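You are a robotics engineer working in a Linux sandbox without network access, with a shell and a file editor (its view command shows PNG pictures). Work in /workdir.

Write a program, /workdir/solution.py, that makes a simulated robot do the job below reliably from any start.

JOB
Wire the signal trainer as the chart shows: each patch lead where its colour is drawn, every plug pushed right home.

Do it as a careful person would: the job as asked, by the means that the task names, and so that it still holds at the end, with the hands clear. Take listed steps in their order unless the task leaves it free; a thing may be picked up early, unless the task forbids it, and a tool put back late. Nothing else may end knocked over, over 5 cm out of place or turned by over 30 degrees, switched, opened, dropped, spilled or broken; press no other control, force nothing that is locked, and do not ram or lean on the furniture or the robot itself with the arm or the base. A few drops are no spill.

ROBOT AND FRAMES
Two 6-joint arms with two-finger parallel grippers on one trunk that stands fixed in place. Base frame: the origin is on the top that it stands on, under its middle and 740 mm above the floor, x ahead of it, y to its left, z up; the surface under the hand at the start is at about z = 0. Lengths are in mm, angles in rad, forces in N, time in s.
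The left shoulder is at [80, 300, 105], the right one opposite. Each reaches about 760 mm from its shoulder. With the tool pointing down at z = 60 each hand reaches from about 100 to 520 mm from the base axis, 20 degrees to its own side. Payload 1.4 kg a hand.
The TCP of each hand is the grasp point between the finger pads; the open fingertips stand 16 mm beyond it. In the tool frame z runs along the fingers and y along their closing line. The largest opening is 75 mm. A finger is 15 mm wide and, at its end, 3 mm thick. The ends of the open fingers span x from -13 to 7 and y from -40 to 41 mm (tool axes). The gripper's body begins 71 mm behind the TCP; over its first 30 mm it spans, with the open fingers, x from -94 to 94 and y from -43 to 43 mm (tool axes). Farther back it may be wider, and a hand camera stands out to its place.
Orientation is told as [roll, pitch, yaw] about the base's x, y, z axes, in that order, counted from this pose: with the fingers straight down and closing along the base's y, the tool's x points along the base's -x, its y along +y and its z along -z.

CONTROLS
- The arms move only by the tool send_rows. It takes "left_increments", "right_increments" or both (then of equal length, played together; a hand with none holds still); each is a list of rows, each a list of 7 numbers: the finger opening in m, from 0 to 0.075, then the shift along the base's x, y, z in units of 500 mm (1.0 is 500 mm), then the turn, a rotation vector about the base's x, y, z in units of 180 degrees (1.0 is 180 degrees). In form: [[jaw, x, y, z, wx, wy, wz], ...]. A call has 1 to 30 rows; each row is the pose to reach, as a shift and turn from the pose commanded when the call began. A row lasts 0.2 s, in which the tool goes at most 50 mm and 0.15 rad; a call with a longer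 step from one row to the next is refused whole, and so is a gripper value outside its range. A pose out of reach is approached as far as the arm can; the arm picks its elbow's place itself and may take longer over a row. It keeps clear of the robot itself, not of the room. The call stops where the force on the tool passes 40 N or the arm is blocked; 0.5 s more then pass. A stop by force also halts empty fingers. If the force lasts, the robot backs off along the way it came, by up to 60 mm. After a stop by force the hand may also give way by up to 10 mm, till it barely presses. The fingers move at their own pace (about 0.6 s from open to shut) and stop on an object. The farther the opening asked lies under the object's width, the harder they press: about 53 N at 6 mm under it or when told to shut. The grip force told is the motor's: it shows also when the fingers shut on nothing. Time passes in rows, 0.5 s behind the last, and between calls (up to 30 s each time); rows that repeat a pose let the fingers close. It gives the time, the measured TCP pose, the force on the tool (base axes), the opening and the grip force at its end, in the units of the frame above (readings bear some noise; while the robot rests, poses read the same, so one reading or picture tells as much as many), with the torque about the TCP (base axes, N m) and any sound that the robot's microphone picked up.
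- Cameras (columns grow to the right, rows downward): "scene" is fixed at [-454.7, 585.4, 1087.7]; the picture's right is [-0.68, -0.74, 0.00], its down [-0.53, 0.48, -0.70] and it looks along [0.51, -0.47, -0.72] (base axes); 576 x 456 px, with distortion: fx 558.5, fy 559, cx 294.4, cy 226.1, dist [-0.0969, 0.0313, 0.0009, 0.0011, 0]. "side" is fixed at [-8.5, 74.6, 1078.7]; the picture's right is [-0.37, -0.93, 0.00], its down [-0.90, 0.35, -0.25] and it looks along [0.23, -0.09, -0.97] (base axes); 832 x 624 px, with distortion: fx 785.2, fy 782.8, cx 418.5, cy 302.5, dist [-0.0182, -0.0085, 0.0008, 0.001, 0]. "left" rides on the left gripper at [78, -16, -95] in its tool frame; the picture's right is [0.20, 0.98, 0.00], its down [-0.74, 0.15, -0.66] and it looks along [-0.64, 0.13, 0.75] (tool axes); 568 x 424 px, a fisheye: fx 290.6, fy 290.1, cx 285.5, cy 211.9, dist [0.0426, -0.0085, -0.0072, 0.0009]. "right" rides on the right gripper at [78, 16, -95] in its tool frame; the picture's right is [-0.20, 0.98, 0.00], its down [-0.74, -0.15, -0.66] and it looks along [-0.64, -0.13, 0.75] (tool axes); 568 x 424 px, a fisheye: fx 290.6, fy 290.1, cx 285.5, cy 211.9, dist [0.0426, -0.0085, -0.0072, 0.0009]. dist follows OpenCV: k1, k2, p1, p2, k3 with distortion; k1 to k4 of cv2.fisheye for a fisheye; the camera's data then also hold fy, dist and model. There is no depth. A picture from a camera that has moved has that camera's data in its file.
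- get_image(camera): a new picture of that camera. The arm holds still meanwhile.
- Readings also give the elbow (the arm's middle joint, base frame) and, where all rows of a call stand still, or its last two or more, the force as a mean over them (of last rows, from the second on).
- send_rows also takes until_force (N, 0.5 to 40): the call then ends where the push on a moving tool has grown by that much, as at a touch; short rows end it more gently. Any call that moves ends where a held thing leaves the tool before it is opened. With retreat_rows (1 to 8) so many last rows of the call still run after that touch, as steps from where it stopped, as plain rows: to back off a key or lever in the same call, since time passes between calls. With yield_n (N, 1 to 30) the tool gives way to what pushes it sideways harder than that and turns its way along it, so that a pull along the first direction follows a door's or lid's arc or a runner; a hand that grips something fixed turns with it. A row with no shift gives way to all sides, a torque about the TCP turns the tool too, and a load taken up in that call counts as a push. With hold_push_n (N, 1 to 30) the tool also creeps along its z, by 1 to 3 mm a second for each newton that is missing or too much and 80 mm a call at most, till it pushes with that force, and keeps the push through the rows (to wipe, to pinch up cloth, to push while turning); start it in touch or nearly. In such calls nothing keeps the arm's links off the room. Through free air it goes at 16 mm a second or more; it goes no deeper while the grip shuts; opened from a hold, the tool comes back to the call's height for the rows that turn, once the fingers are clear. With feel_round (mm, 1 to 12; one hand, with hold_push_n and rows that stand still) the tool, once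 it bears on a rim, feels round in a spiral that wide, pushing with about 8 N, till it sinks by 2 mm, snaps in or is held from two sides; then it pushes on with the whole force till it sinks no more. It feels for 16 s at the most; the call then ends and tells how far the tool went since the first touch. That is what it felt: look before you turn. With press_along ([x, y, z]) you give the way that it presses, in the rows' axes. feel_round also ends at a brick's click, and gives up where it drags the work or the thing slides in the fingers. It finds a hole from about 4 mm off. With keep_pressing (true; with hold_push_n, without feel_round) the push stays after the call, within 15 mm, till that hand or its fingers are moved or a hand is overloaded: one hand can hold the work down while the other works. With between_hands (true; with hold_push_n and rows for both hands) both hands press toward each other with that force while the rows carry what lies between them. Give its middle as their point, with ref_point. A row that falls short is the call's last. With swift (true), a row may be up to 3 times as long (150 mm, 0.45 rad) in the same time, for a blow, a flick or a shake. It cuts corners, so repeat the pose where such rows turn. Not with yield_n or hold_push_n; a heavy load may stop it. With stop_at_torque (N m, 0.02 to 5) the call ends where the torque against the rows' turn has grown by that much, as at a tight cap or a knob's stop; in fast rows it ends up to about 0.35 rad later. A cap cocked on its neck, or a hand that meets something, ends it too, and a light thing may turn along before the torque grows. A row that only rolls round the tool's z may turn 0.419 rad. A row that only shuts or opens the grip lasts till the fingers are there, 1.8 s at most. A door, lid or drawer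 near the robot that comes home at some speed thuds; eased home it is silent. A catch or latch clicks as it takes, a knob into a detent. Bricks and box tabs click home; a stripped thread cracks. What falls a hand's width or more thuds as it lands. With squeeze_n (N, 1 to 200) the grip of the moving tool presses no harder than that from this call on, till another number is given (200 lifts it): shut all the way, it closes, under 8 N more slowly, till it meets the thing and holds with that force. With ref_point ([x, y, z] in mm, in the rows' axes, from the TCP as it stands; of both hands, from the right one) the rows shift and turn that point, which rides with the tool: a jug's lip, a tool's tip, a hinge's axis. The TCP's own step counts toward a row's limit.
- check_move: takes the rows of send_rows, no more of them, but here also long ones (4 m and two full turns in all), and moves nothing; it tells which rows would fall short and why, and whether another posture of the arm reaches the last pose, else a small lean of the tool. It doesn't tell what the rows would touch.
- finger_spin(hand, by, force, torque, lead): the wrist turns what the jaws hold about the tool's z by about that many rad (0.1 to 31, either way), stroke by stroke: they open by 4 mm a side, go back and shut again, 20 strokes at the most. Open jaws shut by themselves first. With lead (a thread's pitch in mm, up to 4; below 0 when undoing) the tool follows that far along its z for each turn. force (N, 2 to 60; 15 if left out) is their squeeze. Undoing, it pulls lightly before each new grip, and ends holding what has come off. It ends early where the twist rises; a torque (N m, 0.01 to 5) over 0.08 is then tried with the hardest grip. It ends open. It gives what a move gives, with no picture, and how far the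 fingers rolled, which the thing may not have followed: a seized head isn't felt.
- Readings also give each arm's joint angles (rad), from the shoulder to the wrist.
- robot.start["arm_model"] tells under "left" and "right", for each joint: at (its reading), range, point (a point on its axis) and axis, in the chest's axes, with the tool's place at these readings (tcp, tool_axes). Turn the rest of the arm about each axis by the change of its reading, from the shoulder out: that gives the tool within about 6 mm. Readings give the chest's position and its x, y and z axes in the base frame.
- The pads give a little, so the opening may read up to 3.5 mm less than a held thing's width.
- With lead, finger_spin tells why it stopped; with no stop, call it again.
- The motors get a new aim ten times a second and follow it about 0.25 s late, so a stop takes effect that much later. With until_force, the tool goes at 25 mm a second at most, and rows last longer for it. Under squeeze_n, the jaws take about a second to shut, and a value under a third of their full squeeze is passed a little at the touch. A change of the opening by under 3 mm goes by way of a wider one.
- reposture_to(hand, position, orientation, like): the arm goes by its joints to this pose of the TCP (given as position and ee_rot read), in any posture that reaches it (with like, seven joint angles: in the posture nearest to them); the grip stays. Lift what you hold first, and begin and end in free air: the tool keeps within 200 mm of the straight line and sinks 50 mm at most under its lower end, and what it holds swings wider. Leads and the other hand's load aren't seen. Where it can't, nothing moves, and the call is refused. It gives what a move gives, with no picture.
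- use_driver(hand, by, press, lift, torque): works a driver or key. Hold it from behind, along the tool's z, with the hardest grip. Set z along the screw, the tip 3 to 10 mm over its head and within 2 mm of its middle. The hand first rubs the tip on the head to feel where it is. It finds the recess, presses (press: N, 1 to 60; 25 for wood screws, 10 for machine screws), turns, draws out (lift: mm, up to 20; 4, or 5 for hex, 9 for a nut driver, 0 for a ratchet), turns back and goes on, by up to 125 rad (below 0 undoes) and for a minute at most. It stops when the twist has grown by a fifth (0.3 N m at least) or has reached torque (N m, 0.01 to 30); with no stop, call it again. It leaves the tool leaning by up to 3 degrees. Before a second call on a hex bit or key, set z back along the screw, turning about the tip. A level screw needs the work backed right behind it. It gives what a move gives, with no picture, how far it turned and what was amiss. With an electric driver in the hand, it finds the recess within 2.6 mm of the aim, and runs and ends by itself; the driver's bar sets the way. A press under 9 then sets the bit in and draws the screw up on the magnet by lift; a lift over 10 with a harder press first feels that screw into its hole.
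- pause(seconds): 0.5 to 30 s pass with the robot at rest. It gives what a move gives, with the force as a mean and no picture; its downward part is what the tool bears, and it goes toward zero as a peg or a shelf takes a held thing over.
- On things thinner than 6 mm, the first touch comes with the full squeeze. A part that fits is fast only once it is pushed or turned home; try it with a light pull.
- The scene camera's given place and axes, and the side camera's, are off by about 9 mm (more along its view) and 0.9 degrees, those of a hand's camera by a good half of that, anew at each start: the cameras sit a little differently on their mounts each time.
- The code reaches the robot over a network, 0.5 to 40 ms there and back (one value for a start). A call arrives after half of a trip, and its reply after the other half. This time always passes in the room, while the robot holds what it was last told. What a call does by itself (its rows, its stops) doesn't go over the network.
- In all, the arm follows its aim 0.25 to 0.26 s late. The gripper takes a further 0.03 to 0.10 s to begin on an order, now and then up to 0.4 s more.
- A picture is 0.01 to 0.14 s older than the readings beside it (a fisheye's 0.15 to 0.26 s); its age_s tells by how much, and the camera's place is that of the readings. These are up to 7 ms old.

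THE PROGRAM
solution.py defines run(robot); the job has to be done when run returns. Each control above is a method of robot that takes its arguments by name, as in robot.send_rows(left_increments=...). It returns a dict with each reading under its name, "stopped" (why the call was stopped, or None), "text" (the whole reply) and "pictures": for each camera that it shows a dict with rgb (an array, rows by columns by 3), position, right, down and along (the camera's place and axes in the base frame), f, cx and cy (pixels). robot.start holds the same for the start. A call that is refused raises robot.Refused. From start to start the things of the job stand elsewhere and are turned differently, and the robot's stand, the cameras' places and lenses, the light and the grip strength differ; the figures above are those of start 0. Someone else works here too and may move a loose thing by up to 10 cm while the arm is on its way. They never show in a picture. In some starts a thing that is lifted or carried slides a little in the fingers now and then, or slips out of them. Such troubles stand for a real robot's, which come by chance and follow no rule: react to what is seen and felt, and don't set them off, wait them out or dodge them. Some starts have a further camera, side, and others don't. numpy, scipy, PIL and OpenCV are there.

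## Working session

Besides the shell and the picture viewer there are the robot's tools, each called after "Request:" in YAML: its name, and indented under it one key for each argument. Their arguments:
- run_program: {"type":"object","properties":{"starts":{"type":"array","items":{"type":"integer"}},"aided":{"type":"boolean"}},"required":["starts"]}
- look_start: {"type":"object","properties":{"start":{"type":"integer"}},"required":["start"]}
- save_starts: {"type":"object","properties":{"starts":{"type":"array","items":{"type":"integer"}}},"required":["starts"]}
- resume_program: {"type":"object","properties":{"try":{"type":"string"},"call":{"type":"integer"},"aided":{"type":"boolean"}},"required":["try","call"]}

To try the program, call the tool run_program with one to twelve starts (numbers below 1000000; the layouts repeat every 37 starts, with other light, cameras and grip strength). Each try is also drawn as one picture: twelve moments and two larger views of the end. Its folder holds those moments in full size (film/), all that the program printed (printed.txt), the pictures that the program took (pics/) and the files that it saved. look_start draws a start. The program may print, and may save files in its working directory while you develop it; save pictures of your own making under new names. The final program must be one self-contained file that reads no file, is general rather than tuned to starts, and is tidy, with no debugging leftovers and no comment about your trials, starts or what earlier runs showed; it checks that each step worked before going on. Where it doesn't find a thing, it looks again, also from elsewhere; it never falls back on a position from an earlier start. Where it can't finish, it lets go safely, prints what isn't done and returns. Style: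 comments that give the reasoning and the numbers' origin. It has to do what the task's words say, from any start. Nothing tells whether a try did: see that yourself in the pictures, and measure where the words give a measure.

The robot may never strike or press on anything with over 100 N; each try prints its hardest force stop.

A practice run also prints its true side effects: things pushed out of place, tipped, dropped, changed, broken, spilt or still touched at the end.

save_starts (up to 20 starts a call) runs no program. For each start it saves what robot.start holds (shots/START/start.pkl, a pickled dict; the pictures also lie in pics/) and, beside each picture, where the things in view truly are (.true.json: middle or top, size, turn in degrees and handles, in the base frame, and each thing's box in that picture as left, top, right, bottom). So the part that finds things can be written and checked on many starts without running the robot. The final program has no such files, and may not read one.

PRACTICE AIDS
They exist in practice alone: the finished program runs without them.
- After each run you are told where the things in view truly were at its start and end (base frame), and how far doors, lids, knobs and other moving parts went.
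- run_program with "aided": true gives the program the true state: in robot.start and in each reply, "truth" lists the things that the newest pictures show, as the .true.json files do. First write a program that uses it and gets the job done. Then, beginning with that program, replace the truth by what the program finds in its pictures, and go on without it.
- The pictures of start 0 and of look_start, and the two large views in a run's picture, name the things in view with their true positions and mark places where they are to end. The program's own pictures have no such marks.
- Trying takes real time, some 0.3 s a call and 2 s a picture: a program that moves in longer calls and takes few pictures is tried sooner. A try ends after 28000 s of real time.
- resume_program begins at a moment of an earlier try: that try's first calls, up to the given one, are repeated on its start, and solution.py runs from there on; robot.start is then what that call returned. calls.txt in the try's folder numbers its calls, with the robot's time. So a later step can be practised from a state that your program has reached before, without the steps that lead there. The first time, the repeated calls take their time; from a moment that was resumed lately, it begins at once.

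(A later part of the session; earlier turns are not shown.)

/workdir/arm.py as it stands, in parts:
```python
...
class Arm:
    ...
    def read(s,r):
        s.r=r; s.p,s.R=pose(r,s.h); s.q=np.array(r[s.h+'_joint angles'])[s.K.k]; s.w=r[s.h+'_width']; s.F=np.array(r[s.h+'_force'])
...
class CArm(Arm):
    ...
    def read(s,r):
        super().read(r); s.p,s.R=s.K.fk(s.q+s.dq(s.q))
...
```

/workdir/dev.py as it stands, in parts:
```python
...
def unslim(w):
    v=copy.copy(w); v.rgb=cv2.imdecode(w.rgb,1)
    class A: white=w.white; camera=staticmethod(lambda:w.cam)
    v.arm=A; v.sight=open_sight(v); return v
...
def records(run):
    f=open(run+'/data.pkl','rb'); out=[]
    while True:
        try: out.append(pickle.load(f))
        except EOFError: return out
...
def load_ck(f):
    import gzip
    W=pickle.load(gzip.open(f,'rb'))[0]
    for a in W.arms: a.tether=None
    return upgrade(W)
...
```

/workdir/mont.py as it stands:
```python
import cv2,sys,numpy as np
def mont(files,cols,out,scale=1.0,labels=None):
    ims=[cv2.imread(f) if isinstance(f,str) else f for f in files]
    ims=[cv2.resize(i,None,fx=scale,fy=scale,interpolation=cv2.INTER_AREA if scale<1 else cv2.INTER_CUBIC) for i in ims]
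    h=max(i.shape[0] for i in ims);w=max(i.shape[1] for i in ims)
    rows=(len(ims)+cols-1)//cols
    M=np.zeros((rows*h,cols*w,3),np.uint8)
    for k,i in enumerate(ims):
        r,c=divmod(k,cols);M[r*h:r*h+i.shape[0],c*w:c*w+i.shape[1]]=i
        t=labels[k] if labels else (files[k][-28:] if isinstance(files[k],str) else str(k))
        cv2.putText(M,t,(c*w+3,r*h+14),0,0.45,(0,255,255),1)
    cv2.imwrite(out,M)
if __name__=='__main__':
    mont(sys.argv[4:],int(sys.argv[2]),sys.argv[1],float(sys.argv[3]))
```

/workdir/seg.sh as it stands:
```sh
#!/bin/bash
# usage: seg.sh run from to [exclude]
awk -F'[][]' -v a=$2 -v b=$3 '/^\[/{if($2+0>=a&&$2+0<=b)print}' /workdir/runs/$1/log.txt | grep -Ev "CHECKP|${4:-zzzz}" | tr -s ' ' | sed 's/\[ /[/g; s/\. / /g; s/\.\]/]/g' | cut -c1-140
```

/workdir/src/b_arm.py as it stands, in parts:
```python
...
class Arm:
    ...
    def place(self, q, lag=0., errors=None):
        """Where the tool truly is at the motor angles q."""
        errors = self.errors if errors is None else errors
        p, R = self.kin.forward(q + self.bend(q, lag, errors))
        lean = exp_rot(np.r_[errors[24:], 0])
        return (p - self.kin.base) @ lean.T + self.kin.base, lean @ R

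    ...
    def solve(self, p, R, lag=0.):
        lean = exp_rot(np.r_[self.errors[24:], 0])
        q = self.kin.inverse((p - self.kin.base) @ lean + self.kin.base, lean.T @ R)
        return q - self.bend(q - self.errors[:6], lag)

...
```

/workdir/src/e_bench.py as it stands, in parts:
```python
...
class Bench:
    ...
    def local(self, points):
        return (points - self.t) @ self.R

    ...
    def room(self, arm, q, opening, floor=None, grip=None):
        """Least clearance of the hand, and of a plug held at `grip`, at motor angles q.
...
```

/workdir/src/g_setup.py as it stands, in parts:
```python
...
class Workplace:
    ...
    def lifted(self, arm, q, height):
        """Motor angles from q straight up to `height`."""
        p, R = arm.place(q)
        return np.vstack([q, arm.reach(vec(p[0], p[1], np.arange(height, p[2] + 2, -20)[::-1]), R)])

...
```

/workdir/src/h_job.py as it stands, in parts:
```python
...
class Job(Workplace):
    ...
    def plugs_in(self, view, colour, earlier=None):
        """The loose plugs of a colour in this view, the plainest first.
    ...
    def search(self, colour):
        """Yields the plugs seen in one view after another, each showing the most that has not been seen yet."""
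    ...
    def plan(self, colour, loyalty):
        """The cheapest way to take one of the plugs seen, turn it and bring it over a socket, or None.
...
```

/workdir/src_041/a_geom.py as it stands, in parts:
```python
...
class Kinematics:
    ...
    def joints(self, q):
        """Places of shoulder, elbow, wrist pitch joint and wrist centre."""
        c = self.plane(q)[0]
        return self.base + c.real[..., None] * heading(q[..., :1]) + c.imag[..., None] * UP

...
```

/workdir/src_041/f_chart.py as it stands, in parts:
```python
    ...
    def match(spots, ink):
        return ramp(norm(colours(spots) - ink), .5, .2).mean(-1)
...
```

View /workdir/v/a.png

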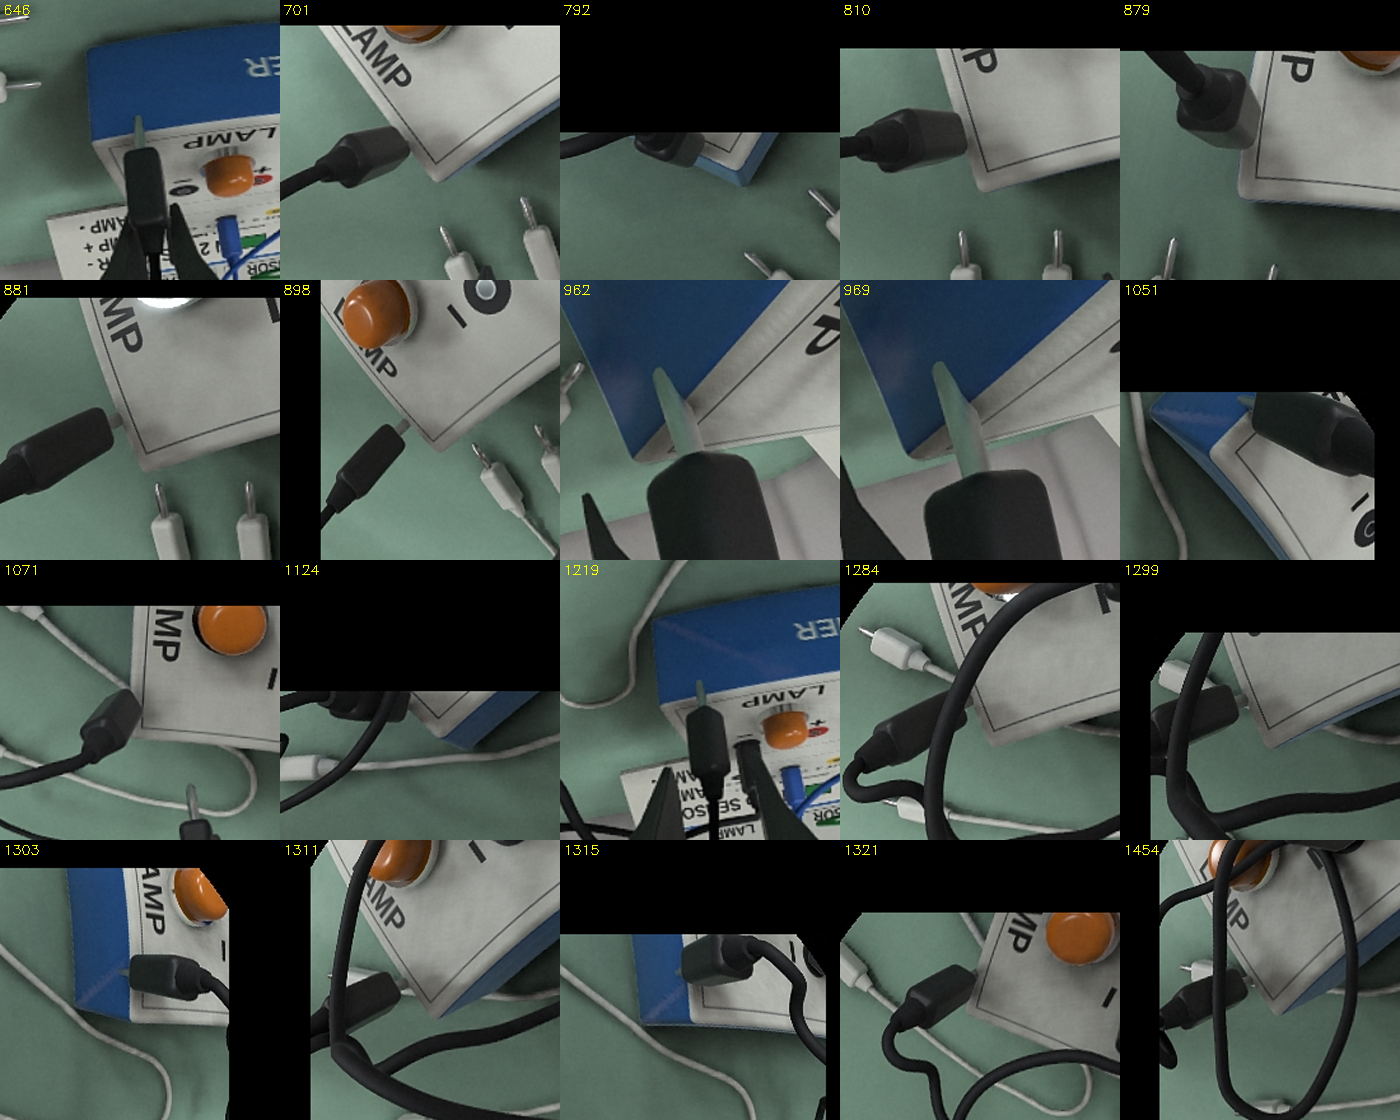

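```bash
cd /workdir && cat > t73.py <<'E'
import glob,re,sys,numpy as np
n=0;F=[];second=0
for d in sorted(sum((glob.glob(f'runs/{r}_start*') for r in sys.argv[1:]),[])):
    L=open(d+'/log.txt').read().split('\n'); cur=[]; col=''
    for i,l in enumerate(L):
        m=re.match(r'\[\d+\] == PLAN (\w+ \d+)',l)
        if m: col=m.group(1); k=0
        m=re.match(r'\[(\d+)\] pivot (\d) (\S+) short (\S+) (\S+) (\S+) (\S+)',l)
        if m: cur.append([float(x) for x in m.groups()])
        elif cur and ('pivoted' in l or 'SETBACK' in l):
            c=np.array(cur); cur=[]; n+=1; k+=1; F.append(c[-1,2])
            h=next((x for x in L[i:i+4] if ' held ' in x),'')
            h=re.sub(r'\[[^\]]*\]','',h); w=re.search(r'spare \[ *(\S+)',l)
            t=re.search(r'truth +(\S+)',h); g=re.search(r'-> +(\S+)',h)
            bad=t and g and abs(float(t.group(1))-float(g.group(1)))>20
            if c[-1,2]>5.5 or c[:,6].max()>12 or k>1 or bad or abs(c[-1,3])>5:
                print(d[5:],int(c[0,0]),col,'#%d'%k,'F',c[-1,2],'short',c[-3:,3].round().tolist(),'sq',c[:,6].max(),'wound',w and w.group(1),re.sub(' +',' ',h))
print(n,np.percentile(F,[10,50,75,90,95]))
E
python3 t73.py 044 041 | cut -c1-190 | head -70
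```

```text
041_start0 365 red 0 #2 F 3.64 short [2.0, 2.0, -0.0] sq 5.8 wound -140.8  held 21 -> 20 sc 68 far 68@19 w 11.7 truth 19
041_start0 666 blue 6 #2 F 2.58 short [-2.0, 2.0, 1.0] sq 7.9 wound 170.2  held 19 -> 16 sc 33 far 34@17 w 11.7 truth 16
041_start0 1027 white 5 #2 F 1.79 short [1.0, 1.0, 1.0] sq 6.0 wound 0.3  held 27 -> 26 sc 51 far 52@25 w 11.7 truth 27
041_start1 333 yellow 3 #2 F 2.41 short [3.0, 2.0, 1.0] sq 5.5 wound 34.1  held 24 -> 34 sc 53 far 54@36 w 11.8 truth 38
041_start1 966 blue 6 #1 F 0.91 short [-2.0, 3.0, -1.0] sq 6.1 wound 138.5  held 22 -> 25 sc 22 far 26@-75 w 11.8 truth -75
041_start1 1261 white 5 #1 F 5.0 short [13.0, 15.0, -19.0] sq 6.8 wound 155.7 
041_start12 268 yellow 3 #2 F 2.67 short [3.0, 1.0, 2.0] sq 6.7 wound -112.8  held 17 -> 20 sc 63 far 63@21 w 11.6 truth 19
041_start12 1129 white 12 #1 F 3.14 short [5.0, 4.0, -5.0] sq 5.3 wound -128.2  held 28 -> 20 sc 32 far 34@20 w 11.9 truth 16
041_start14 204 green 2 #1 F 2.5 short [10.0, -2.0, -13.0] sq 11.6 wound -102.2 
041_start14 517 blue 9 #1 F 2.17 short [3.0, -1.0, -1.0] sq 6.9 wound -49.7  held 19 -> -67 sc 12 far 23@-67 w 11.6 truth -4
041_start14 528 blue 9 #2 F 2.19 short [4.0, 3.0, 1.0] sq 6.7 wound 113.5  held 18 -> 24 sc 49 far 50@25 w 11.9 truth 26
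041_start14 704 black 7 #1 F 2.15 short [3.0, -1.0, -12.0] sq 7.7 wound -4.  held 11 -> 26 sc 24 far 32@26 w 11.9
041_start15 204 yellow 3 #2 F 1.5 short [3.0, -14.0, -6.0] sq 31.5 wound 81.7  held 29 -> 27 sc 57 far 54@25 w 11.7 truth 35
041_start17 103 green 2 #1 F 5.01 short [6.0, 3.0, -9.0] sq 6.9 wound 150.3  held 11 -> -3 sc 13 far 16@-3 w 11.8 truth -4
041_start17 113 green 2 #2 F 2.3 short [3.0, 2.0, 2.0] sq 5.9 wound 46.9  held 17 -> 21 sc 55 far 56@22 w 11.5 truth 34
041_start17 469 blue 9 #1 F 0.0 short [-5.0, -4.0, -5.0] sq 4.5 wound 11.1  held 18 -> 100 sc 6 far 24@100 w 11.8 truth 76
041_start17 485 blue 9 #2 F 1.11 short [2.0, -1.0, -4.0] sq 4.5 wound 209.1  held 19 -> -48 sc -2 far 21@-48 w 12.0 truth -42
041_start17 498 blue 9 #3 F 0.39 short [2.0, 0.0, 0.0] sq 4.5 wound 77.5  held 24 -> -18 sc -3 far 18@-18 w 12.0 truth -49
041_start17 556 blue 9 #1 F 4.28 short [4.0, 2.0, -6.0] sq 7.1 wound -151.6  held 16 -> 3 sc 41 far 62@3 w 11.8 truth 2
041_start20 91 green 2 #1 F 3.4 short [3.0, 2.0, -6.0] sq 6.0 wound -143.6  held 29 -> 8 sc 24 far 58@8 w 11.7 truth 6
041_start20 643 black 7 #2 F 1.87 short [-1.0, 1.0, 0.0] sq 7.2 wound 18.1  held 20 -> 18 sc 45 far 47@18 w 11.7
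041_start5 359 red 10 #2 F 0.36 short [1.0, 0.0, 1.0] sq 7.0 wound -104.5  held 19 -> -60 sc 4 far 15@-60 w 11.8 truth -72
041_start5 368 red 10 #3 F 0.06 short [2.0, -2.0, 1.0] sq 7.2 wound -102.3  held 19 -> -61 sc 3 far 15@-61 w 11.8 truth -72
041_start5 1142 red 10 #1 F 2.65 short [3.0, 3.0, -5.0] sq 7.9 wound -63.7 
041_start6 687 blue 6 #1 F 1.36 short [-0.0, 2.0, -2.0] sq 32.6 wound 143.3 
041_start6 863 blue 6 #2 F 3.44 short [1.0, -2.0, -2.0] sq 8.5 wound 186.3  held 22 -> 22 sc 28 far 30@22 w 11.6 truth 21
044_start37 507 blue 6 #1 F 0.77 short [1.0, 1.0, 1.0] sq 6.2 wound 154.4  held 19 -> -21 sc -0 far 15@-21 w 11.6 truth -51
044_start37 516 blue 6 #2 F 1.39 short [-10.0, -8.0, -5.0] sq 7.9 wound 143.  held 28 -> 30 sc 69 far 64@30 w 11.8 truth 27
044_start39 180 red 10 #1 F 2.89 short [4.0, 1.0, -12.0] sq 5.2 wound 19.5  held 29 -> 19 sc 31 far 34@19 w 11.6 truth -1
044_start39 1050 red 0 #1 F 0.17 short [0.0, 0.0, 1.0] sq 7.9 wound -143.5  held 19 -> 21 sc 21 far 28@38 w 11.6 truth 84
044_start39 1126 red 0 #1 F 0.23 short [1.0, -1.0, 1.0] sq 3.3 wound 181.8  held 28 -> 23 sc 16 far 24@60 w 11.9 truth -46
044_start39 1579 yellow 3 #1 F 4.0 short [5.0, 0.0, -7.0] sq 7.4 wound 156.  held 11 -> 25 sc 34 far 36@25 w 11.9 truth 24
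044_start40 1108 yellow 3 #1 F 0.0 short [-16.0, -11.0, -6.0] sq 6.0 wound 127.6  held 16 -> 87 sc -1 far 48@87 w 11.5 truth 92
044_start40 1118 yellow 3 #2 F 3.27 short [4.0, 2.0, -2.0] sq 6.1 wound 158.9  held 23 -> 25 sc 56 far 56@26 w 11.5 truth 25
044_start46 199 red 10 #2 F 2.39 short [-0.0, -4.0, -2.0] sq 7.9 wound -118.3  held 17 -> 15 sc 42 far 42@15 w 11.9 truth 15
044_start46 636 black 13 #1 F 7.31 short [6.0, 4.0, -16.0] sq 28.6 wound -175.1  held 29 -> 29 sc 1 far 10@36 w 11.9
044_start46 975 black 13 #1 F 1.75 short [4.0, 10.0] sq 19.9 wound -162.6 
044_start47 145 green 2 #2 F 2.35 short [-2.0, -1.0, 1.0] sq 6.8 wound -140.4  held 19 -> 17 sc 54 far 54@17 w 11.8 truth 15
044_start53 805 white 12 #1 F 7.69 short [14.0, 17.0, -24.0] sq 25.4 wound 5.4  held 29 -> 41 sc 17 far 26@41 w 11.8 truth 30
044_start53 816 white 12 #2 F 1.61 short [1.0, 2.0, -0.0] sq 4.4 wound 162.9  held 20 -> 16 sc 46 far 47@16 w 11.8 truth 14
044_start58 181 red 0 #1 F 2.12 short [2.0, 1.0, -6.0] sq 7.4 wound -14.  held 29 -> 25 sc 72 far 70@25 w 11.6 truth 23
044_start58 863 white 5 #1 F 0.88 short [1.0, 0.0, 0.0] sq 5.5 wound -163.9  held 24 -> 30 sc 11 far 18@-46 w 11.9 truth -50
044_start58 976 white 5 #1 F 1.86 short [-0.0, -1.0, 0.0] sq 7.3 wound 179.9  held 16 -> 7 sc 6 far 6@5 w 11.9 truth 28
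044_start58 1349 white 5 #1 F 0.0 short [-10.0, -1.0, 0.0] sq 6.8 wound 100.6  held 26 -> 26 sc -8 far 3@81 w 11.9 truth 82
044_start58 1432 white 5 #1 F 0.32 short [-1.0, 1.0, -0.0] sq 5.6 wound 142.4  held 20 -> 20 sc -12 far -4@-42 w 11.9 truth 87
044_start61 931 white 5 #1 F 0.76 short [-0.0, -6.0, -11.0] sq 10.4 wound 132.2 
331 [1.11  2.05  2.525 3.14  3.395]
```

```bash
cd /workdir && ./seg.sh 044_start39 296 525 "rises|press|peck|pivot |down|sight|pull|stroke|outside|trainer" | head -120
```

```text
[298] HOME grip [10 -0 11.6] 21 side -2 tip err [-1.7 1.6 1.3]
[300] == SEATED red 10
[302] plans left M 0.0/1.7
[302] travel left way 165 0 to [-202.6 150.4 94.8]
[308] plugs red q0.77 [-150 112 7] 121 d1 r-15
[308] plans
[308] travel left way 0 0 to [-179.4 98 50.8]
[311] plugs red q0.86! [-156 114 6] 120 q0.40 [-154 -133 7] -32 d7 r2 q0.39 [-200 -111 8] 170 d4 r-16 q0.38 [-167 -141 6] 152 q0.38 [-171 -1
[311] plans
[311] == MOVE red left cost 1.43 3.75 at [-155.5 113.7 6.3] to [-215 121.5 6 ] open 28 along 7.61
[311] travel left way 0 0 to [-163.2 120.2 49 ]
[314] over it [4.2 1.5 -16 ] q 0.73 of 0.86
[319] got 11.2 22.1
[319] travel left way 0 0 to [-222.7 128 37 ]
[324] plans left P 2.4/3.9 right P 3.3/5.9 right M 0.0/2.0
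[324] travel left way 0 0 to [-51 383.4 220.1]
[330] travel right way 0 0 to [-224 141.7 56 ]
[338] plugs red q0.79! [-201 120 7] 140 q0.43 [-35 266 10] 83 d13 r-20 q0.38 [-83 189 8] -126 d-10 r-5 q0.36 [-40 255 9] 85 d14 r-2
[338] plans right P 3.8/6.3 right M 2.0/47.0
[338] == PLAN red 0 right cost 3.78 6.25 slant 100.28 at [-200.7 119.6 6.7] open 28.0 roll 0.0
[338] travel right spare -27 to [-197.5 116.9 47 ]
[338] SETBACK no clear way for the right arm
[343] travel right way 165 0 to [-60.4 -8.6 170.6]
[349] plans left P 4.5/7.7 right P 4.3/8.0 right M 2.4/5.8
[349] travel right way 165 0 to [-208.5 129.1 74.1]
[355] plugs red q0.84! [-202 120 6] 140 q0.59 [-216 229 8] 98 d10 r6 q0.50 [-255 119 8] 110 d-7 r-4 q0.49 [-195 70 6] -21 q0.49 [-229 87 6] 
[355] plans left P 12.7/24.7 right P 4.1/7.6 right M 2.8/50.4
[355] == PLAN red 0 right cost 4.12 7.6 slant 100.14 at [-201.5 120.1 6.1] open 28.0 roll 0.0
[355] travel right spare -23 to [-198.4 117.4 47 ]
[355] SETBACK no clear way for the right arm
[360] travel right way 165 0 to [-60.4 -8.6 170.6]
[366] plans left P 12.6/22.3 right P 4.7/10.1 right M 2.6/49.9
[366] travel right way 165 0 to [-204.3 120.9 99.6]
[372] plugs red q0.87! [-200 117 6] 140
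[372] plans left P 4.1/14.0 right P 3.7/7.0 right M 2.9/6.4
[372] == PLAN red 0 right cost 2.89 6.42 slant -65.01 at [-199.8 117.2 5.7] open 28.0 roll 0.0
[372] travel right spare -16 to [-196.3 117.6 47.5]
[372] SETBACK no clear way for the right arm
[377] travel right way 165 0 to [-60.4 -8.6 170.6]
[382] == REHANG red
[382] travel right way 165 0 to [-47.3 82.8 176.3]
[385] travel right way 165 0 to [-72.1 -2.5 160.4]
[388] travel right way 165 0 to [-82.5 121.6 163.7]
[392] travel right way 165 0 to [-10.7 61.7 176.3]
[396] travel right way 165 0 to [-133.7 -29.4 163.7]
[400] == EXAMINED 5 {0: (0, [6.25], 'y77'), 10: (9, [0.25, 0.5], 'y52')}
[400] travel right way 165 0 to [-67.4 16 120.9]
[405] about it [-1.9 1.1 1.6] [-1.4 1.9 3.9]
[406] gripped it 10.9
[409] heard pop
[409] travel right way 135 0 to [-65.9 18.4 470 ]
[419] hang [-250.6 2.9 0 ] [-251.5 -3 504.2] [148.1 -25 72.7 131 198.6 13.6]
[424] hang [-250.6 2.9 0 ] [-248.3 7.6 324.1] [132.6 -33.5 136.9 132.1 177.4 20.1]
[428] hang [-158.2 10.6 25.9] [-158.4 10 226.7] [104.8 -10 152.7 120.8 183.9 46 ]
[430] travel right way 135 0 to [-69 18.3 118.2]
[432] hover [-1.9 3 4.2] side -162.18 wound, spare None
[433] held [4.1 -0 16.9] 21 -> [3.5 0.8 18.2] 23 sc 49 far 51@23 w 10.9 truth [2.6 2.8 19.3] 20
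[442] heard snap
[445] HOME grip [5.2 1.2 17.9] 22 side 0 tip err [-1.1 -0.5 0 ]
[447] == SEATED red 10
[449] travel right way 165 0 to [-201.3 -11.9 142.3]
[453] plugs red q0.80 [-240 50 8] -141 d-7 r-17
[453] plans left P 4.1/8.7 left M 2.4/8.5 right P 4.5/7.7
[453] travel right way 0 0 to [-224.8 74.4 70.3]
[456] plugs red q0.85! [-240 46 7] -139
[456] plans left P 2.6/8.4 left M 1.5/9.9 right P 3.0/7.8
[456] == PLAN red 0 right cost 3.02 7.76 slant 80.03 at [-240.2 46.3 6.6] open 28.0 roll 0.0
[456] travel right way 0 0 to [-234.3 51.4 46.6]
[458] over it [-0.4 1.1 -0.5] q 0.82 of 0.85
[469] gripped [-1.5 1.9 1.3] 16.5 6.7
[469] SETBACK the plug was not gripped by its sides
[474] travel right way 165 0 to [-60.4 -8.6 170.6]
[480] travel right way 165 0 to [-221.7 3.5 145.5]
[485] plugs red q0.80! [-247 60 6] -162
[485] plans left P 3.2/10.9 left M 2.3/13.4 right P 4.3/12.1 right M 6.8/14.1
[485] travel right way 0 0 to [-147.6 -277.3 214.2]
[490] travel left way 0 0 to [-228.4 66.7 98 ]
[497] plugs red q0.88! [-244 57 6] -162 q0.40 [-233 58 6] 4
[497] plans left P 3.0/10.2 left M 2.0/13.0
[497] == PLAN red 0 left cost 3.05 10.17 slant 90.06 at [-244.3 56.9 5.5] open 28.0 roll 0.0
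[497] travel left way 0 0 to [-238.6 58.7 46 ]
[499] over it [2.2 -0 -1.2] q 0.78 of 0.88
[506] gripped [1.2 -1 0 ] 11.9 3.1
[508] taken [6 0 10.5] 90 truth [9.4 -0.6 7.6] 101
[508] travel left spare -13 to [-164.2 81.7 58.2]
[508] SETBACK no clear way for the left arm
[511] travel left way 0 0 to [-236.5 58.3 24 ]
[514] travel left way 165 0 to [-109.5 44.4 190.2]
[519] plans left P 3.4/4.7 left M 3.1/3.7
[519] travel left way 165 0 to [-37.8 230.9 96.9]
[525] plugs yellow q0.82! [-31 201 6] -94 q0.80 [8 201 7] -95 d-2 r14
[525] plans left P 0.4/1.7 left M 0.0/0.5
[525] == PLAN yellow 8 left cost 0.0 0.46 slant -50.22 at [-30.7 200.9 6.1] open 28.0 roll 0.0
[525] travel left way 0 0 to [-29.9 213.6 46.8]
```

```bash
cd /workdir && ls runs/044_start39/ck_* | tr '\n' ' '; cat > t74.py <<'E'
from dev import *
W=load_ck('runs/044_start39/ck_343.pkl'); b=W.bench; arm=W.arms[1]
R=[r for r in records('runs/044_start39') if r[1]=='view']
for call in (338,355,372):
    v=unslim([r[2] for r in R if r[0]==call][0]); v.arm=arm; arm.q=v.q; arm.lag=v.lag; W.active=arm; W.colour='red'; arm.jaw=28
    W.seen['red']=W.plugs_in(v,'red'); plan=W.plan('red',30.)
    g=plan.grasp; goal=arm.solve(g.p+30*UP,g.R); print(call,arm.q*100,goal*100, b.local(g.p))
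    for height in (0,110,140,170,210):
        up,down=(W.lifted(arm,q,height) for q in (arm.q,goal)); across=np.linspace(up[-1],down[-1],25)[1:-1]
        path=np.vstack([up[-1],across,down[::-1]]); room=b.room(arm,path,28,0.); i=room.argmin()
        print(height,room.min().round(),i,path[i]*100,arm.kin.joints(path[i])[1:].round().tolist(),arm.place(path[i])[0])
print(arm.kin.base,b.chart,b.edges)
E
python3 t74.py
```

```text
runs/044_start39/ck_1091.pkl runs/044_start39/ck_1169.pkl runs/044_start39/ck_1242.pkl runs/044_start39/ck_1324.pkl runs/044_start39/ck_1399.pkl runs/044_start39/ck_1475.pkl runs/044_start39/ck_1527.pkl runs/044_start39/ck_153.pkl runs/044_start39/ck_252.pkl runs/044_start39/ck_302.pkl runs/044_start39/ck_343.pkl runs/044_start39/ck_360.pkl runs/044_start39/ck_377.pkl runs/044_start39/ck_449.pkl runs/044_start39/ck_47.pkl runs/044_start39/ck_474.pkl runs/044_start39/ck_514.pkl runs/044_start39/ck_574.pkl runs/044_start39/ck_635.pkl runs/044_start39/ck_695.pkl runs/044_start39/ck_764.pkl runs/044_start39/ck_812.pkl runs/044_start39/ck_87.pkl runs/044_start39/ck_870.pkl runs/044_start39/ck_913.pkl runs/044_start39/ck_984.pkl 338 [138.7  42.7 154.2 103.  144.6 -93.5] [121.9  38.8 163.1 111.3 176.5 179. ] [-197.5  116.9   17. ]
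0 -15.0 15 [128.2  40.2 159.7 108.2 164.5  76.8] [[95.0, -182.0, 348.0], [166.0, 56.0, 301.0], [167.0, 60.0, 227.0]] [146.3  34.3  53.3]
110 -15.0 15 [128.2  38.1 138.9 131.2 164.5  76.8] [[94.0, -187.0, 350.0], [165.0, 55.0, 361.0], [167.0, 59.0, 287.0]] [146.3  34.3 113.3]
140 -15.0 15 [128.2  39.2 125.3 143.6 164.5  76.7] [[94.0, -184.0, 349.0], [165.0, 54.0, 391.0], [167.0, 58.0, 317.0]] [146.3  34.3 143.3]
170 -18.0 16 [127.3  32.2 123.2 144.5 165.6  88. ] [[90.0, -201.0, 356.0], [162.0, 32.0, 420.0], [165.0, 42.0, 346.0]] [148.1  35.7 170.9]
210 -22.0 16 [127.2  26.1 116.2 147.1 165.4  87.9] [[86.0, -216.0, 360.0], [155.0, 7.0, 456.0], [160.0, 25.0, 384.0]] [148.1  35.8 208.2]
355 [ 134.6   40.5  151.3  114.5  143.7 -129.2] [122.2  38.8 163.  111.2 176.5 178.6] [-198.4  117.4   17. ]
0 -11.0 17 [125.8  39.3 159.6 112.2 167.   88.8] [[97.0, -185.0, 349.0], [174.0, 51.0, 304.0], [174.0, 53.0, 230.0]] [153.1  27.3  57.1]
110 -11.0 17 [125.8  37.3 140.  133.8 167.   88.8] [[96.0, -190.0, 351.0], [173.0, 50.0, 361.0], [174.0, 52.0, 287.0]] [153.   27.1 113.4]
140 -11.0 17 [125.8  38.3 126.6 146.2 167.   88.8] [[96.0, -187.0, 350.0], [173.0, 50.0, 391.0], [174.0, 52.0, 317.0]] [153.   27.1 143.4]
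170 -15.0 17 [125.6  31.3 124.5 146.3 166.7  88.7] [[91.0, -204.0, 356.0], [167.0, 28.0, 419.0], [170.0, 37.0, 346.0]] [153.   27.1 170.7]
210 -19.0 17 [125.5  23.4 120.1 146.5 166.6  88.6] [[85.0, -223.0, 362.0], [158.0, 0.0, 454.0], [163.0, 17.0, 383.0]] [153.   27.1 206.8]
372 [124.1  37.  142.9 131.  176.8 173.7] [121.4  38.1 164.  110.9 176.5 178.5] [-196.7  114.6   17. ]
0 21.0 24 [121.4  38.1 164.  110.9 176.5 178.5] [[101.0, -189.0, 350.0], [187.0, 42.0, 298.0], [188.0, 43.0, 224.0]] [183.9  45.9  47. ]
110 21.0 28 [121.4  38.1 164.  110.9 176.5 178.5] [[101.0, -189.0, 350.0], [187.0, 42.0, 298.0], [188.0, 43.0, 224.0]] [183.9  45.9  47. ]
140 21.0 29 [121.4  38.1 164.  110.9 176.5 178.5] [[101.0, -189.0, 350.0], [187.0, 42.0, 298.0], [188.0, 43.0, 224.0]] [183.9  45.9  47. ]
170 21.0 31 [121.4  38.1 164.  110.9 176.5 178.5] [[101.0, -189.0, 350.0], [187.0, 42.0, 298.0], [188.0, 43.0, 224.0]] [183.9  45.9  47. ]
210 21.0 33 [121.4  38.1 164.  110.9 176.5 178.5] [[101.0, -189.0, 350.0], [187.0, 42.0, 298.0], [188.0, 43.0, 224.0]] [183.9  45.9  47. ]
[  59.9 -300.1    0. ] (array([483.7, -64.8,   0. ]), np.float64(0.03787433339222023)) [(array([0.9, 0.4, 0. ]), np.float64(681.6928067438403)), (array([-0.1, -1. ,  0. ]), np.float64(479.9323638117254))]
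```

```bash
cd /workdir && for r in 041 038; do python3 sm.py $r | sed 's/@[0-9]*//g' | cut -c1-420; done; cat t68.py | head -30
```

```text
0: gre11R✓ gre2R✓ yel8L.✓ yel3L..✓ red10L✓ red0L✓ blu9L✓ blu6R SNAG !heldup SNAG+21 FORCE SNAG+3 FORCE SNAG+9 FORCE SNAG+0 blu6R✓ bla7R✓ bla13R !grip bla13R.✓ whi12R✓ whi5R !grip MV !missed MV whi5R.✓ EXAM RESEAT 10 POP st✓ RESEAT 6 POP st✓ EXAM RESEAT 10 POP st✓ RESEAT 12 POP st✓ CAP 12
1: gre11R.✓ gre2R.✓ yel8L.✓ MV yel3L..✓ red0L..✓ red10L✓ blu9L... st... st..✓ blu6R SNAG !heldup SNAG+62 blu6R. !? blu6R✓ bla7R✓ bla13R✓ whi12R✓ whi5R !slip CAP 11
5: gre11R.✓ gre2R.✓ yel8L✓ yel3L✓ red0L.✓ red10L !noturn MV red10L. st. st. st. st... st. st !nogo red10R MV red10R... st !turned REHANG red EXAM POP !? red10L !slip blu9L✓ MV blu6R✓ bla7R✓ CAP 7
6: gre11R... st.✓ gre2R.✓ yel8L✓ yel3L✓ red0L.✓ red10L.. st.. st✓ blu9L.✓ blu6R !taut blu6R !slip blu6R !grip REHANG blue EXAM POP✓ !? MV blu6R.✓ bla7R.✓ bla13R.✓ whi5R✓ MV whi12R... st... st... st !nogo CAP 11
12: gre11R✓ gre2R... st.✓ yel8R✓ yel3R.✓ red0R✓ red10R✓ blu9R✓ blu6R✓ bla7R.✓ PROUD black 7 POP st✓ bla13R✓ whi5R SNAG+1 !heldup MV whi5R... st... st... st !nogo MV whi5R✓ whi12R !grip MV whi12R✓ EXAM DONE 12 t 1892.0
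14: gre11R✓ gre2R !grip MV gre2R !slip MV gre2R✓ yel8R✓ yel3R.✓ red0R✓ red10R✓ blu9R. FORCE✓= blu6R✓ bla7R !grip MV bla7R..✓ bla13R✓ whi12R✓ whi5R✓ EXAM RESEAT 9 POP st✓ EXAM DONE 12 t 1573.1
15: gre11R✓ gre2R✓ yel8R✓ yel3R..✓ red0R... st.✓ red10R✓ blu9R✓ blu6R.✓ bla7R✓ bla13R✓ whi12R✓ whi5R✓ EXAM RESEAT 0 POP st✓ RESEAT 13 POP st..✓ EXAM DONE 12 t 1510.8
17: gre11R✓ gre2R✓ yel8R✓ MV yel3R.✓ red0R✓ red10R✓ blu9R !down blu9R !down blu9R !noturn blu9R SNAG !heldup MV blu9R✓ blu6R✓ MV bla13R.✓ bla7R SNAG+0.✓ FORCE SNAG+0 whi12R✓ whi5R... st... st... st !nogo MV SNAG+0 whi5R... st.✓ CAP 12
20: gre11R✓ gre2R.✓ yel8R✓ yel3R !grip MV yel3R. st✓ red10R✓ red0R✓ blu9R✓ blu6R SNAG !heldup SNAG blu6R✓ bla7R.✓ bla13R !grip FORCE SNAG+2 MV bla13R.✓ whi12R✓ whi5R✓ EXAM RESEAT 3 POP st.✓ EXAM DONE 12 t 1584.9
22: gre11R✓ MV SNAG !heldup gre2R✓ yel3L✓ MV yel8L✓ red0L✓ red10L✓ blu9L.✓ blu6L✓ bla7R.✓ bla13R.✓ whi12R.✓ whi5R✓ EXAM DONE 12 t 1290.7
23: gre11R✓ gre2R.✓ yel8L✓ yel3L✓ red0L... st... st !turned SNAG+0 red0L✓ red10R.. st. st✓ blu9L..✓ PROUD blue 9 POP st✓ MV blu6R !noway blu6R.✓ bla7R.✓ bla13R bla13R.✓ whi12R✓ whi5R.✓ EXAM DONE 12 t 1687.7
26: gre11R✓ gre2R✓ yel8R✓ yel3R✓ red0R✓ red10R✓ blu9R.✓ PROUD blue 9 POP st✓ blu6R.✓ bla7R✓ bla13R✓ whi12R✓ whi5R✓ EXAM RESEAT 0 POP st..✓ PROUD red 0 POP st✓ EXAM DONE 12 t 1285.1
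{'heldup': 6, 'grip': 8, 'missed': 1, '?': 3, 'slip': 4, 'noturn': 2, 'nogo': 4, 'turned': 2, 'taut': 1, 'down': 2, 'noway': 1}
0: gre11R.✓ gre2R✓ yel8L✓ yel3L✓ CAP 4
1: gre11R.✓ gre2R✓ yel8L✓ MV !missed yel3L... st✓ CAP 4
2: gre11R.✓ gre2R.✓ PROUD green 2 POP st✓ yel8L✓ yel3L.✓ CAP 4
4: gre11R✓ gre2R.✓ PROUD green 2 POP st..✓ PROUD green 2 POP st.✓ PROUD green 2 POP st✓ yel8R✓ CAP 3
5: gre11R✓ gre2R✓ yel8L✓ yel3L SNAG !heldup yel3L✓ CAP 4
8: gre11R.✓ gre2R✓ yel8R✓ yel3R✓ red10R✓ CAP 5
9: gre11R✓ gre2R..✓ yel8R✓ yel3R✓ red0R✓ CAP 5
11: gre11R.✓ gre2R✓ yel8R✓ yel3R✓ red0R... st.✓ PROUD red 0 POP st. st... st..✓ CAP 5
18: gre11R.✓ gre2R✓ yel8L✓ yel3L✓ CAP 4
19: gre11R✓ gre2R✓ yel8R✓ yel3R✓ red0R✓ red10R... st✓ CAP 6
24: gre11R.✓ gre2R✓ yel8R✓ yel3R✓ red10R✓ CAP 5
25: gre11R✓ MV gre2R✓ yel8R✓ yel3R.✓ CAP 4
{'missed': 1, 'heldup': 1}
from dev import *
import re,sys,ast
# examinations: suspicious sockets with their true heights
for d in sorted(glob.glob(f'runs/{sys.argv[1]}_start*')):
    log=open(d+'/log.txt').read(); V=[r for r in records(d) if r[1]=='view']
    C=[int(x) for x in re.findall(r'\[(\d+)\] CHECKPOINT',log)]
    for m in re.finditer(r'\[(\d+)\] == EXAMINED (\d+) (.*)',log):
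        n=int(m.group(1)); E=ast.literal_eval(m.group(3)); c0=max(c for c in C if c<n); Z={}
        for r in V:
            if c0<r[0]<=n:
                for t in r[2].truth or []:
                    if 'banana' in t['name']:
                        l=(np.array(t['centre'])-r[3])@turn(2,r[4]); k=norm(SOCKETS[:,:2]-l[:2]).argmin()
                        if norm(SOCKETS[k,:2]-l[:2])<12 and 57<l[2]<70: Z[int(k)]=int(t['centre'][2])
        nxt=min([int(x) for x in re.findall(r'\[(\d+)\] == EXAMINED',log) if int(x)>n]+[99999])
        RS=[int(s) for c,s in re.findall(r'\[(\d+)\] == RESEAT (\d+)',log) if n<=int(c)<nxt]
        if len(E)>2: print(d[-2:],n,'v'+m.group(2),' | '.join('%s%d z%s %s %s'%('*'*(i in RS),i,Z.get(i),e[2],str(e[1]).replace(' ','')) for i,e in E.items() if i in RS or Z.get(i,0)>60 or int(e[2][1:])>87))
```

```bash
cd /workdir && cat > t75.py <<'E'
import glob,re,numpy as np
Z=[];K=[]
for d in glob.glob('runs/044_start*'):
    k=0
    for l in open(d+'/log.txt'):
        if 'STIR' in l: k=0
        m=re.search(r'stroke \[(.*?)\] end \[(.*?)\] \[(.*?)\]',l)
        if m: Z.append([k,np.hypot(*np.array(m.group(1).split(),float)[:2]),*np.array(m.group(2).split(),float),*np.array(m.group(3).split(),float)]); k+=1
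Z=np.array(Z); np.set_printoptions(precision=1,suppress=True)
for k in range(4): z=Z[Z[:,0]==k]; print(k,len(z),'z',np.percentile(z[:,4],[10,25,50,75,90]),'reach',np.percentile(z[:,1],[10,25,50,75,90]),'Fz',np.percentile(z[:,7],[10,50,90]))
E
python3 t75.py; python3 t68.py 044 | cut -c1-250; sed -n 178,237p src/d_plug.py; sed -n 1,20p src/c_panel.py
```

```text
0 47 z [0.2 0.9 2.3 4.1 5.3] reach [19.7 20.  23.  26.  30. ] Fz [-3.2  1.8  3.1]
1 47 z [0.5 1.9 3.1 4.1 7.3] reach [20. 20. 26. 26. 30.] Fz [-3.9 -2.3  2.6]
2 47 z [1.8 2.6 3.5 4.3 5.2] reach [20. 20. 26. 30. 30.] Fz [-3.8  1.8  2.8]
3 47 z [0.4 2.4 3.2 5.  7.4] reach [20. 20. 26. 30. 30.] Fz [-3.7 -2.4  2.6]
37 1141 v19 
39 1399 v17 *3 z60 g77 [6.25]
40 836 v13 *3 z63 g95 [2.75,4.0,2.75]
40 1257 v17 3 z61 y85 [0.75,-0.75,0.5,0.25,2.5,0.25]
42 803 v15 *5 z60 b77 [1.0,6.0,4.0,7.0]
42 904 v18 
47 911 v22 8 z61 r50 [1.5,1.0,1.0,1.25,1.25,1.0,1.25]
48 1325 v18 *3 z63 r93 [3.5,3.5,3.0,5.0,3.0] | *9 z63 y95 [2.0,3.0,2.75,2.5,1.75,1.0,2.75,2.75,2.0] | *5 z60 b72 [4.75,7.0,7.0]
48 1512 v15 *3 z62 r94 [2.0,4.5,4.5,2.25] | 9 z60 y95 [0.0,0.75,0.25,0.5,0.5,0.25]
48 1635 v19 3 z62 r89 [2.0,2.0,1.5] | 9 z61 y95 [0.25,1.0,0.5,0.5,0.75,0.5]
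53 997 v18 6 z60 b89 [0.75,0.75,1.0,0.5,0.25,0.0,3.75,0.25,0.5]
55 825 v21 *2 z61 y58 [0.75,2.0,1.5]
55 987 v24 
61 1053 v15 *11 z60 b96 [0.75,6.75,0.75,0.75,7.0] | *3 z63 r89 [3.75,2.75,2.5,4.5]
61 1194 v17 *2 z60 y85 [1.5] | *11 z60 b95 [1.25,6.0,1.0,1.0,0.5,0.25] | *3 z63 r93 [3.5,3.25,3.25,4.0]
61 1420 v19 *3 z63 r89 [4.25,3.0,4.25,3.0]
61 1535 v15 *2 z60 g89 [1.25,1.0]
62 857 v16 *5 z63 b93 [2.75,4.0,3.75,4.75]
62 955 v19 


# How far a plug may stand proud of its socket (mm), and how it may be turned in it.
RISES, TWISTS = np.arange(-1, 7.1, .25), np.arange(0, 90, 5) * DEG
COLLAR_HEIGHT = 1.3
PROUD = 1.4                         # a plug that is home measures up to 1 mm, one on a cable 1.8 to 3.5


def seat_fit(view, layers, socket, colour):
    """How plainly a plug's lower edge shows over the socket's collar, for each twist and rise.

    The view is told in the trainer's frame, with the layers of all colours. Whatever its colour,
    the collar is darker than the plug, in whose shadow it lies. From 28 to 55 degrees above the
    panel, this tells the rise to 0.5 mm; other views count for nothing.
    """
    others = [layers[c][..., 0] for c in BRIGHT if c != colour and c[0] != COLLARS[socket]]
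    layers = np.dstack([layers[colour][..., :2], (1 - np.max(others, 0)) * view.sight])
    ray = unit(SOCKETS[socket] - view.t)
    face = (TWISTS[:, None] + np.arange(4) * np.pi / 2)[:, None, :, None]
    out, along = heading(face), heading(face + np.pi / 2)
    below = unit(np.cross(along, ray))
    below *= np.sign((below * (out - UP)).sum(-1, keepdims=True))
    edge = (SOCKETS[socket] + (6 - ROUNDING) * out + np.linspace(-3.6, 3.6, 7)[:, None] * along + ROUNDING * below
            + (COLLAR_HEIGHT + ROUNDING + RISES)[:, None, None, None] * UP)
    below = below * max(.6, 1.2 * norm(SOCKETS[socket] - view.t) / view.focal[0])
    body, inside, outside = (sample(layers, view.project(p)) for p in (edge + 4 * UP, edge - below, edge + below))
    weight = ramp(-out @ unit(ray * [1, 1, 0]), .3, 1) * body[..., 0] * outside[..., 2]
    telling = ramp(abs(np.arcsin(-ray[2]) - 41 * DEG), 18 * DEG, 12 * DEG) * (norm(SOCKETS[socket] - view.t) < 280)
    return (np.tanh(np.maximum(inside - outside, 0)[..., 1]) * weight).mean(-1).sum(-1) * telling


def foot_cables(view, layers, socket, colour):
    """Whether a cable shows, and whether it would, for each bright colour and point round a plug's foot.

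    An arch may cross such a point in one view, but only a cable that lies there does so in all.
    """
    ring = SOCKETS[socket] + 8.5 * heading(np.arange(24) * np.pi / 12) + 2.5 * UP
    along = np.arange(-10, 50, 1.5)[:, None]
    line = ring + along[..., None] * unit(view.t - ring) - SOCKETS[socket]
    in_plug = (norm(line[..., :2]) < np.where(line[..., 2] < 30, 8.3, 4)) & (line[..., 2] > -.5) & (line[..., 2] < 40)
    hidden, backed = (in_plug & (along > 0)).any(0), (in_plug & (along <= 0)).any(0)
    uv = view.project(ring)
    covers = np.array([ramp(sample(layers[c], uv)[..., 0], .15, .6) for c in BRIGHT])
    alike = np.array([[c == colour or c[0] == COLLARS[socket]] for c in BRIGHT])
    telling = (~hidden & ~(backed & alike) & ((covers.max(0) < .5) | (covers > .5))
               & (sample(view.sight, uv) > 0) & (norm(view.t - SOCKETS[socket]) < 300))
    return np.array([covers * telling, telling])


def standing(view, layers, socket):
    """How plainly a plug stands in a socket: over 0.7 in a free view, under 0.5 if the socket is bare."""
    points = SOCKETS[socket] + np.array([[0, 2, 4], [16, 20, 24]])[..., None, None] * UP + 3 * heading(np.arange(6) * np.pi / 3)
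    return sample(layers, view.project(points))[..., 0].mean((1, 2)).min()


def seat_of(fit, twist):
    """(plainness, twist, rise) of the best fit; a plug seldom turns from the twist it was left at."""
    fit = fit * (.7 + .3 * np.cos(4 * (TWISTS - twist)))[:, None]
    i, j = np.unravel_index(fit.argmax(), fit.shape)
    return fit[i, j], TWISTS[i], RISES[j]


# ---------------------------------------------------------------- the trainer's panel

# The trainer's frame stands on the table under the middle of the controller's row of sockets,
# x toward the chart, y to the left. Its sizes were measured with the calibrated hand cameras.
TOP = 51.
CASE = np.array([[-129., -143.5, 0.], [38.5, 143.5, TOP]])
MIDDLE = np.r_[CASE.mean(0)[:2], TOP]
SOCKETS = np.array([[0, 122.5 - 35 * i, TOP] for i in range(8)]
                   + [[-66.9, y, TOP] for y in (114, 76, 19, -19, -76, -114)])
LABELS = ['24 V', 'IN 1', 'IN 2', 'OUT 1', 'OUT 2', 'OUT 3', 'COM 1', 'COM 2',
          'MOTOR +', 'MOTOR -', 'SENSOR +', 'SENSOR -', 'LAMP +', 'LAMP -']
KNOBS = np.array([[-100., 95.], [-100., 0.], [-100., -95.]])    # motor, sensor and lamp, 25 mm high
COLLARS = 'rggyyykkrkrkrk'
COLLAR_RADIUS = 7.1
# How a collar darkens the white panel, as a direction in log RGB.
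COLLAR_TINTS = {'r': (.13, .7, .7), 'g': (.72, .36, .6), 'y': (.02, .2, .98), 'k': (.58, .58, .58)}
```

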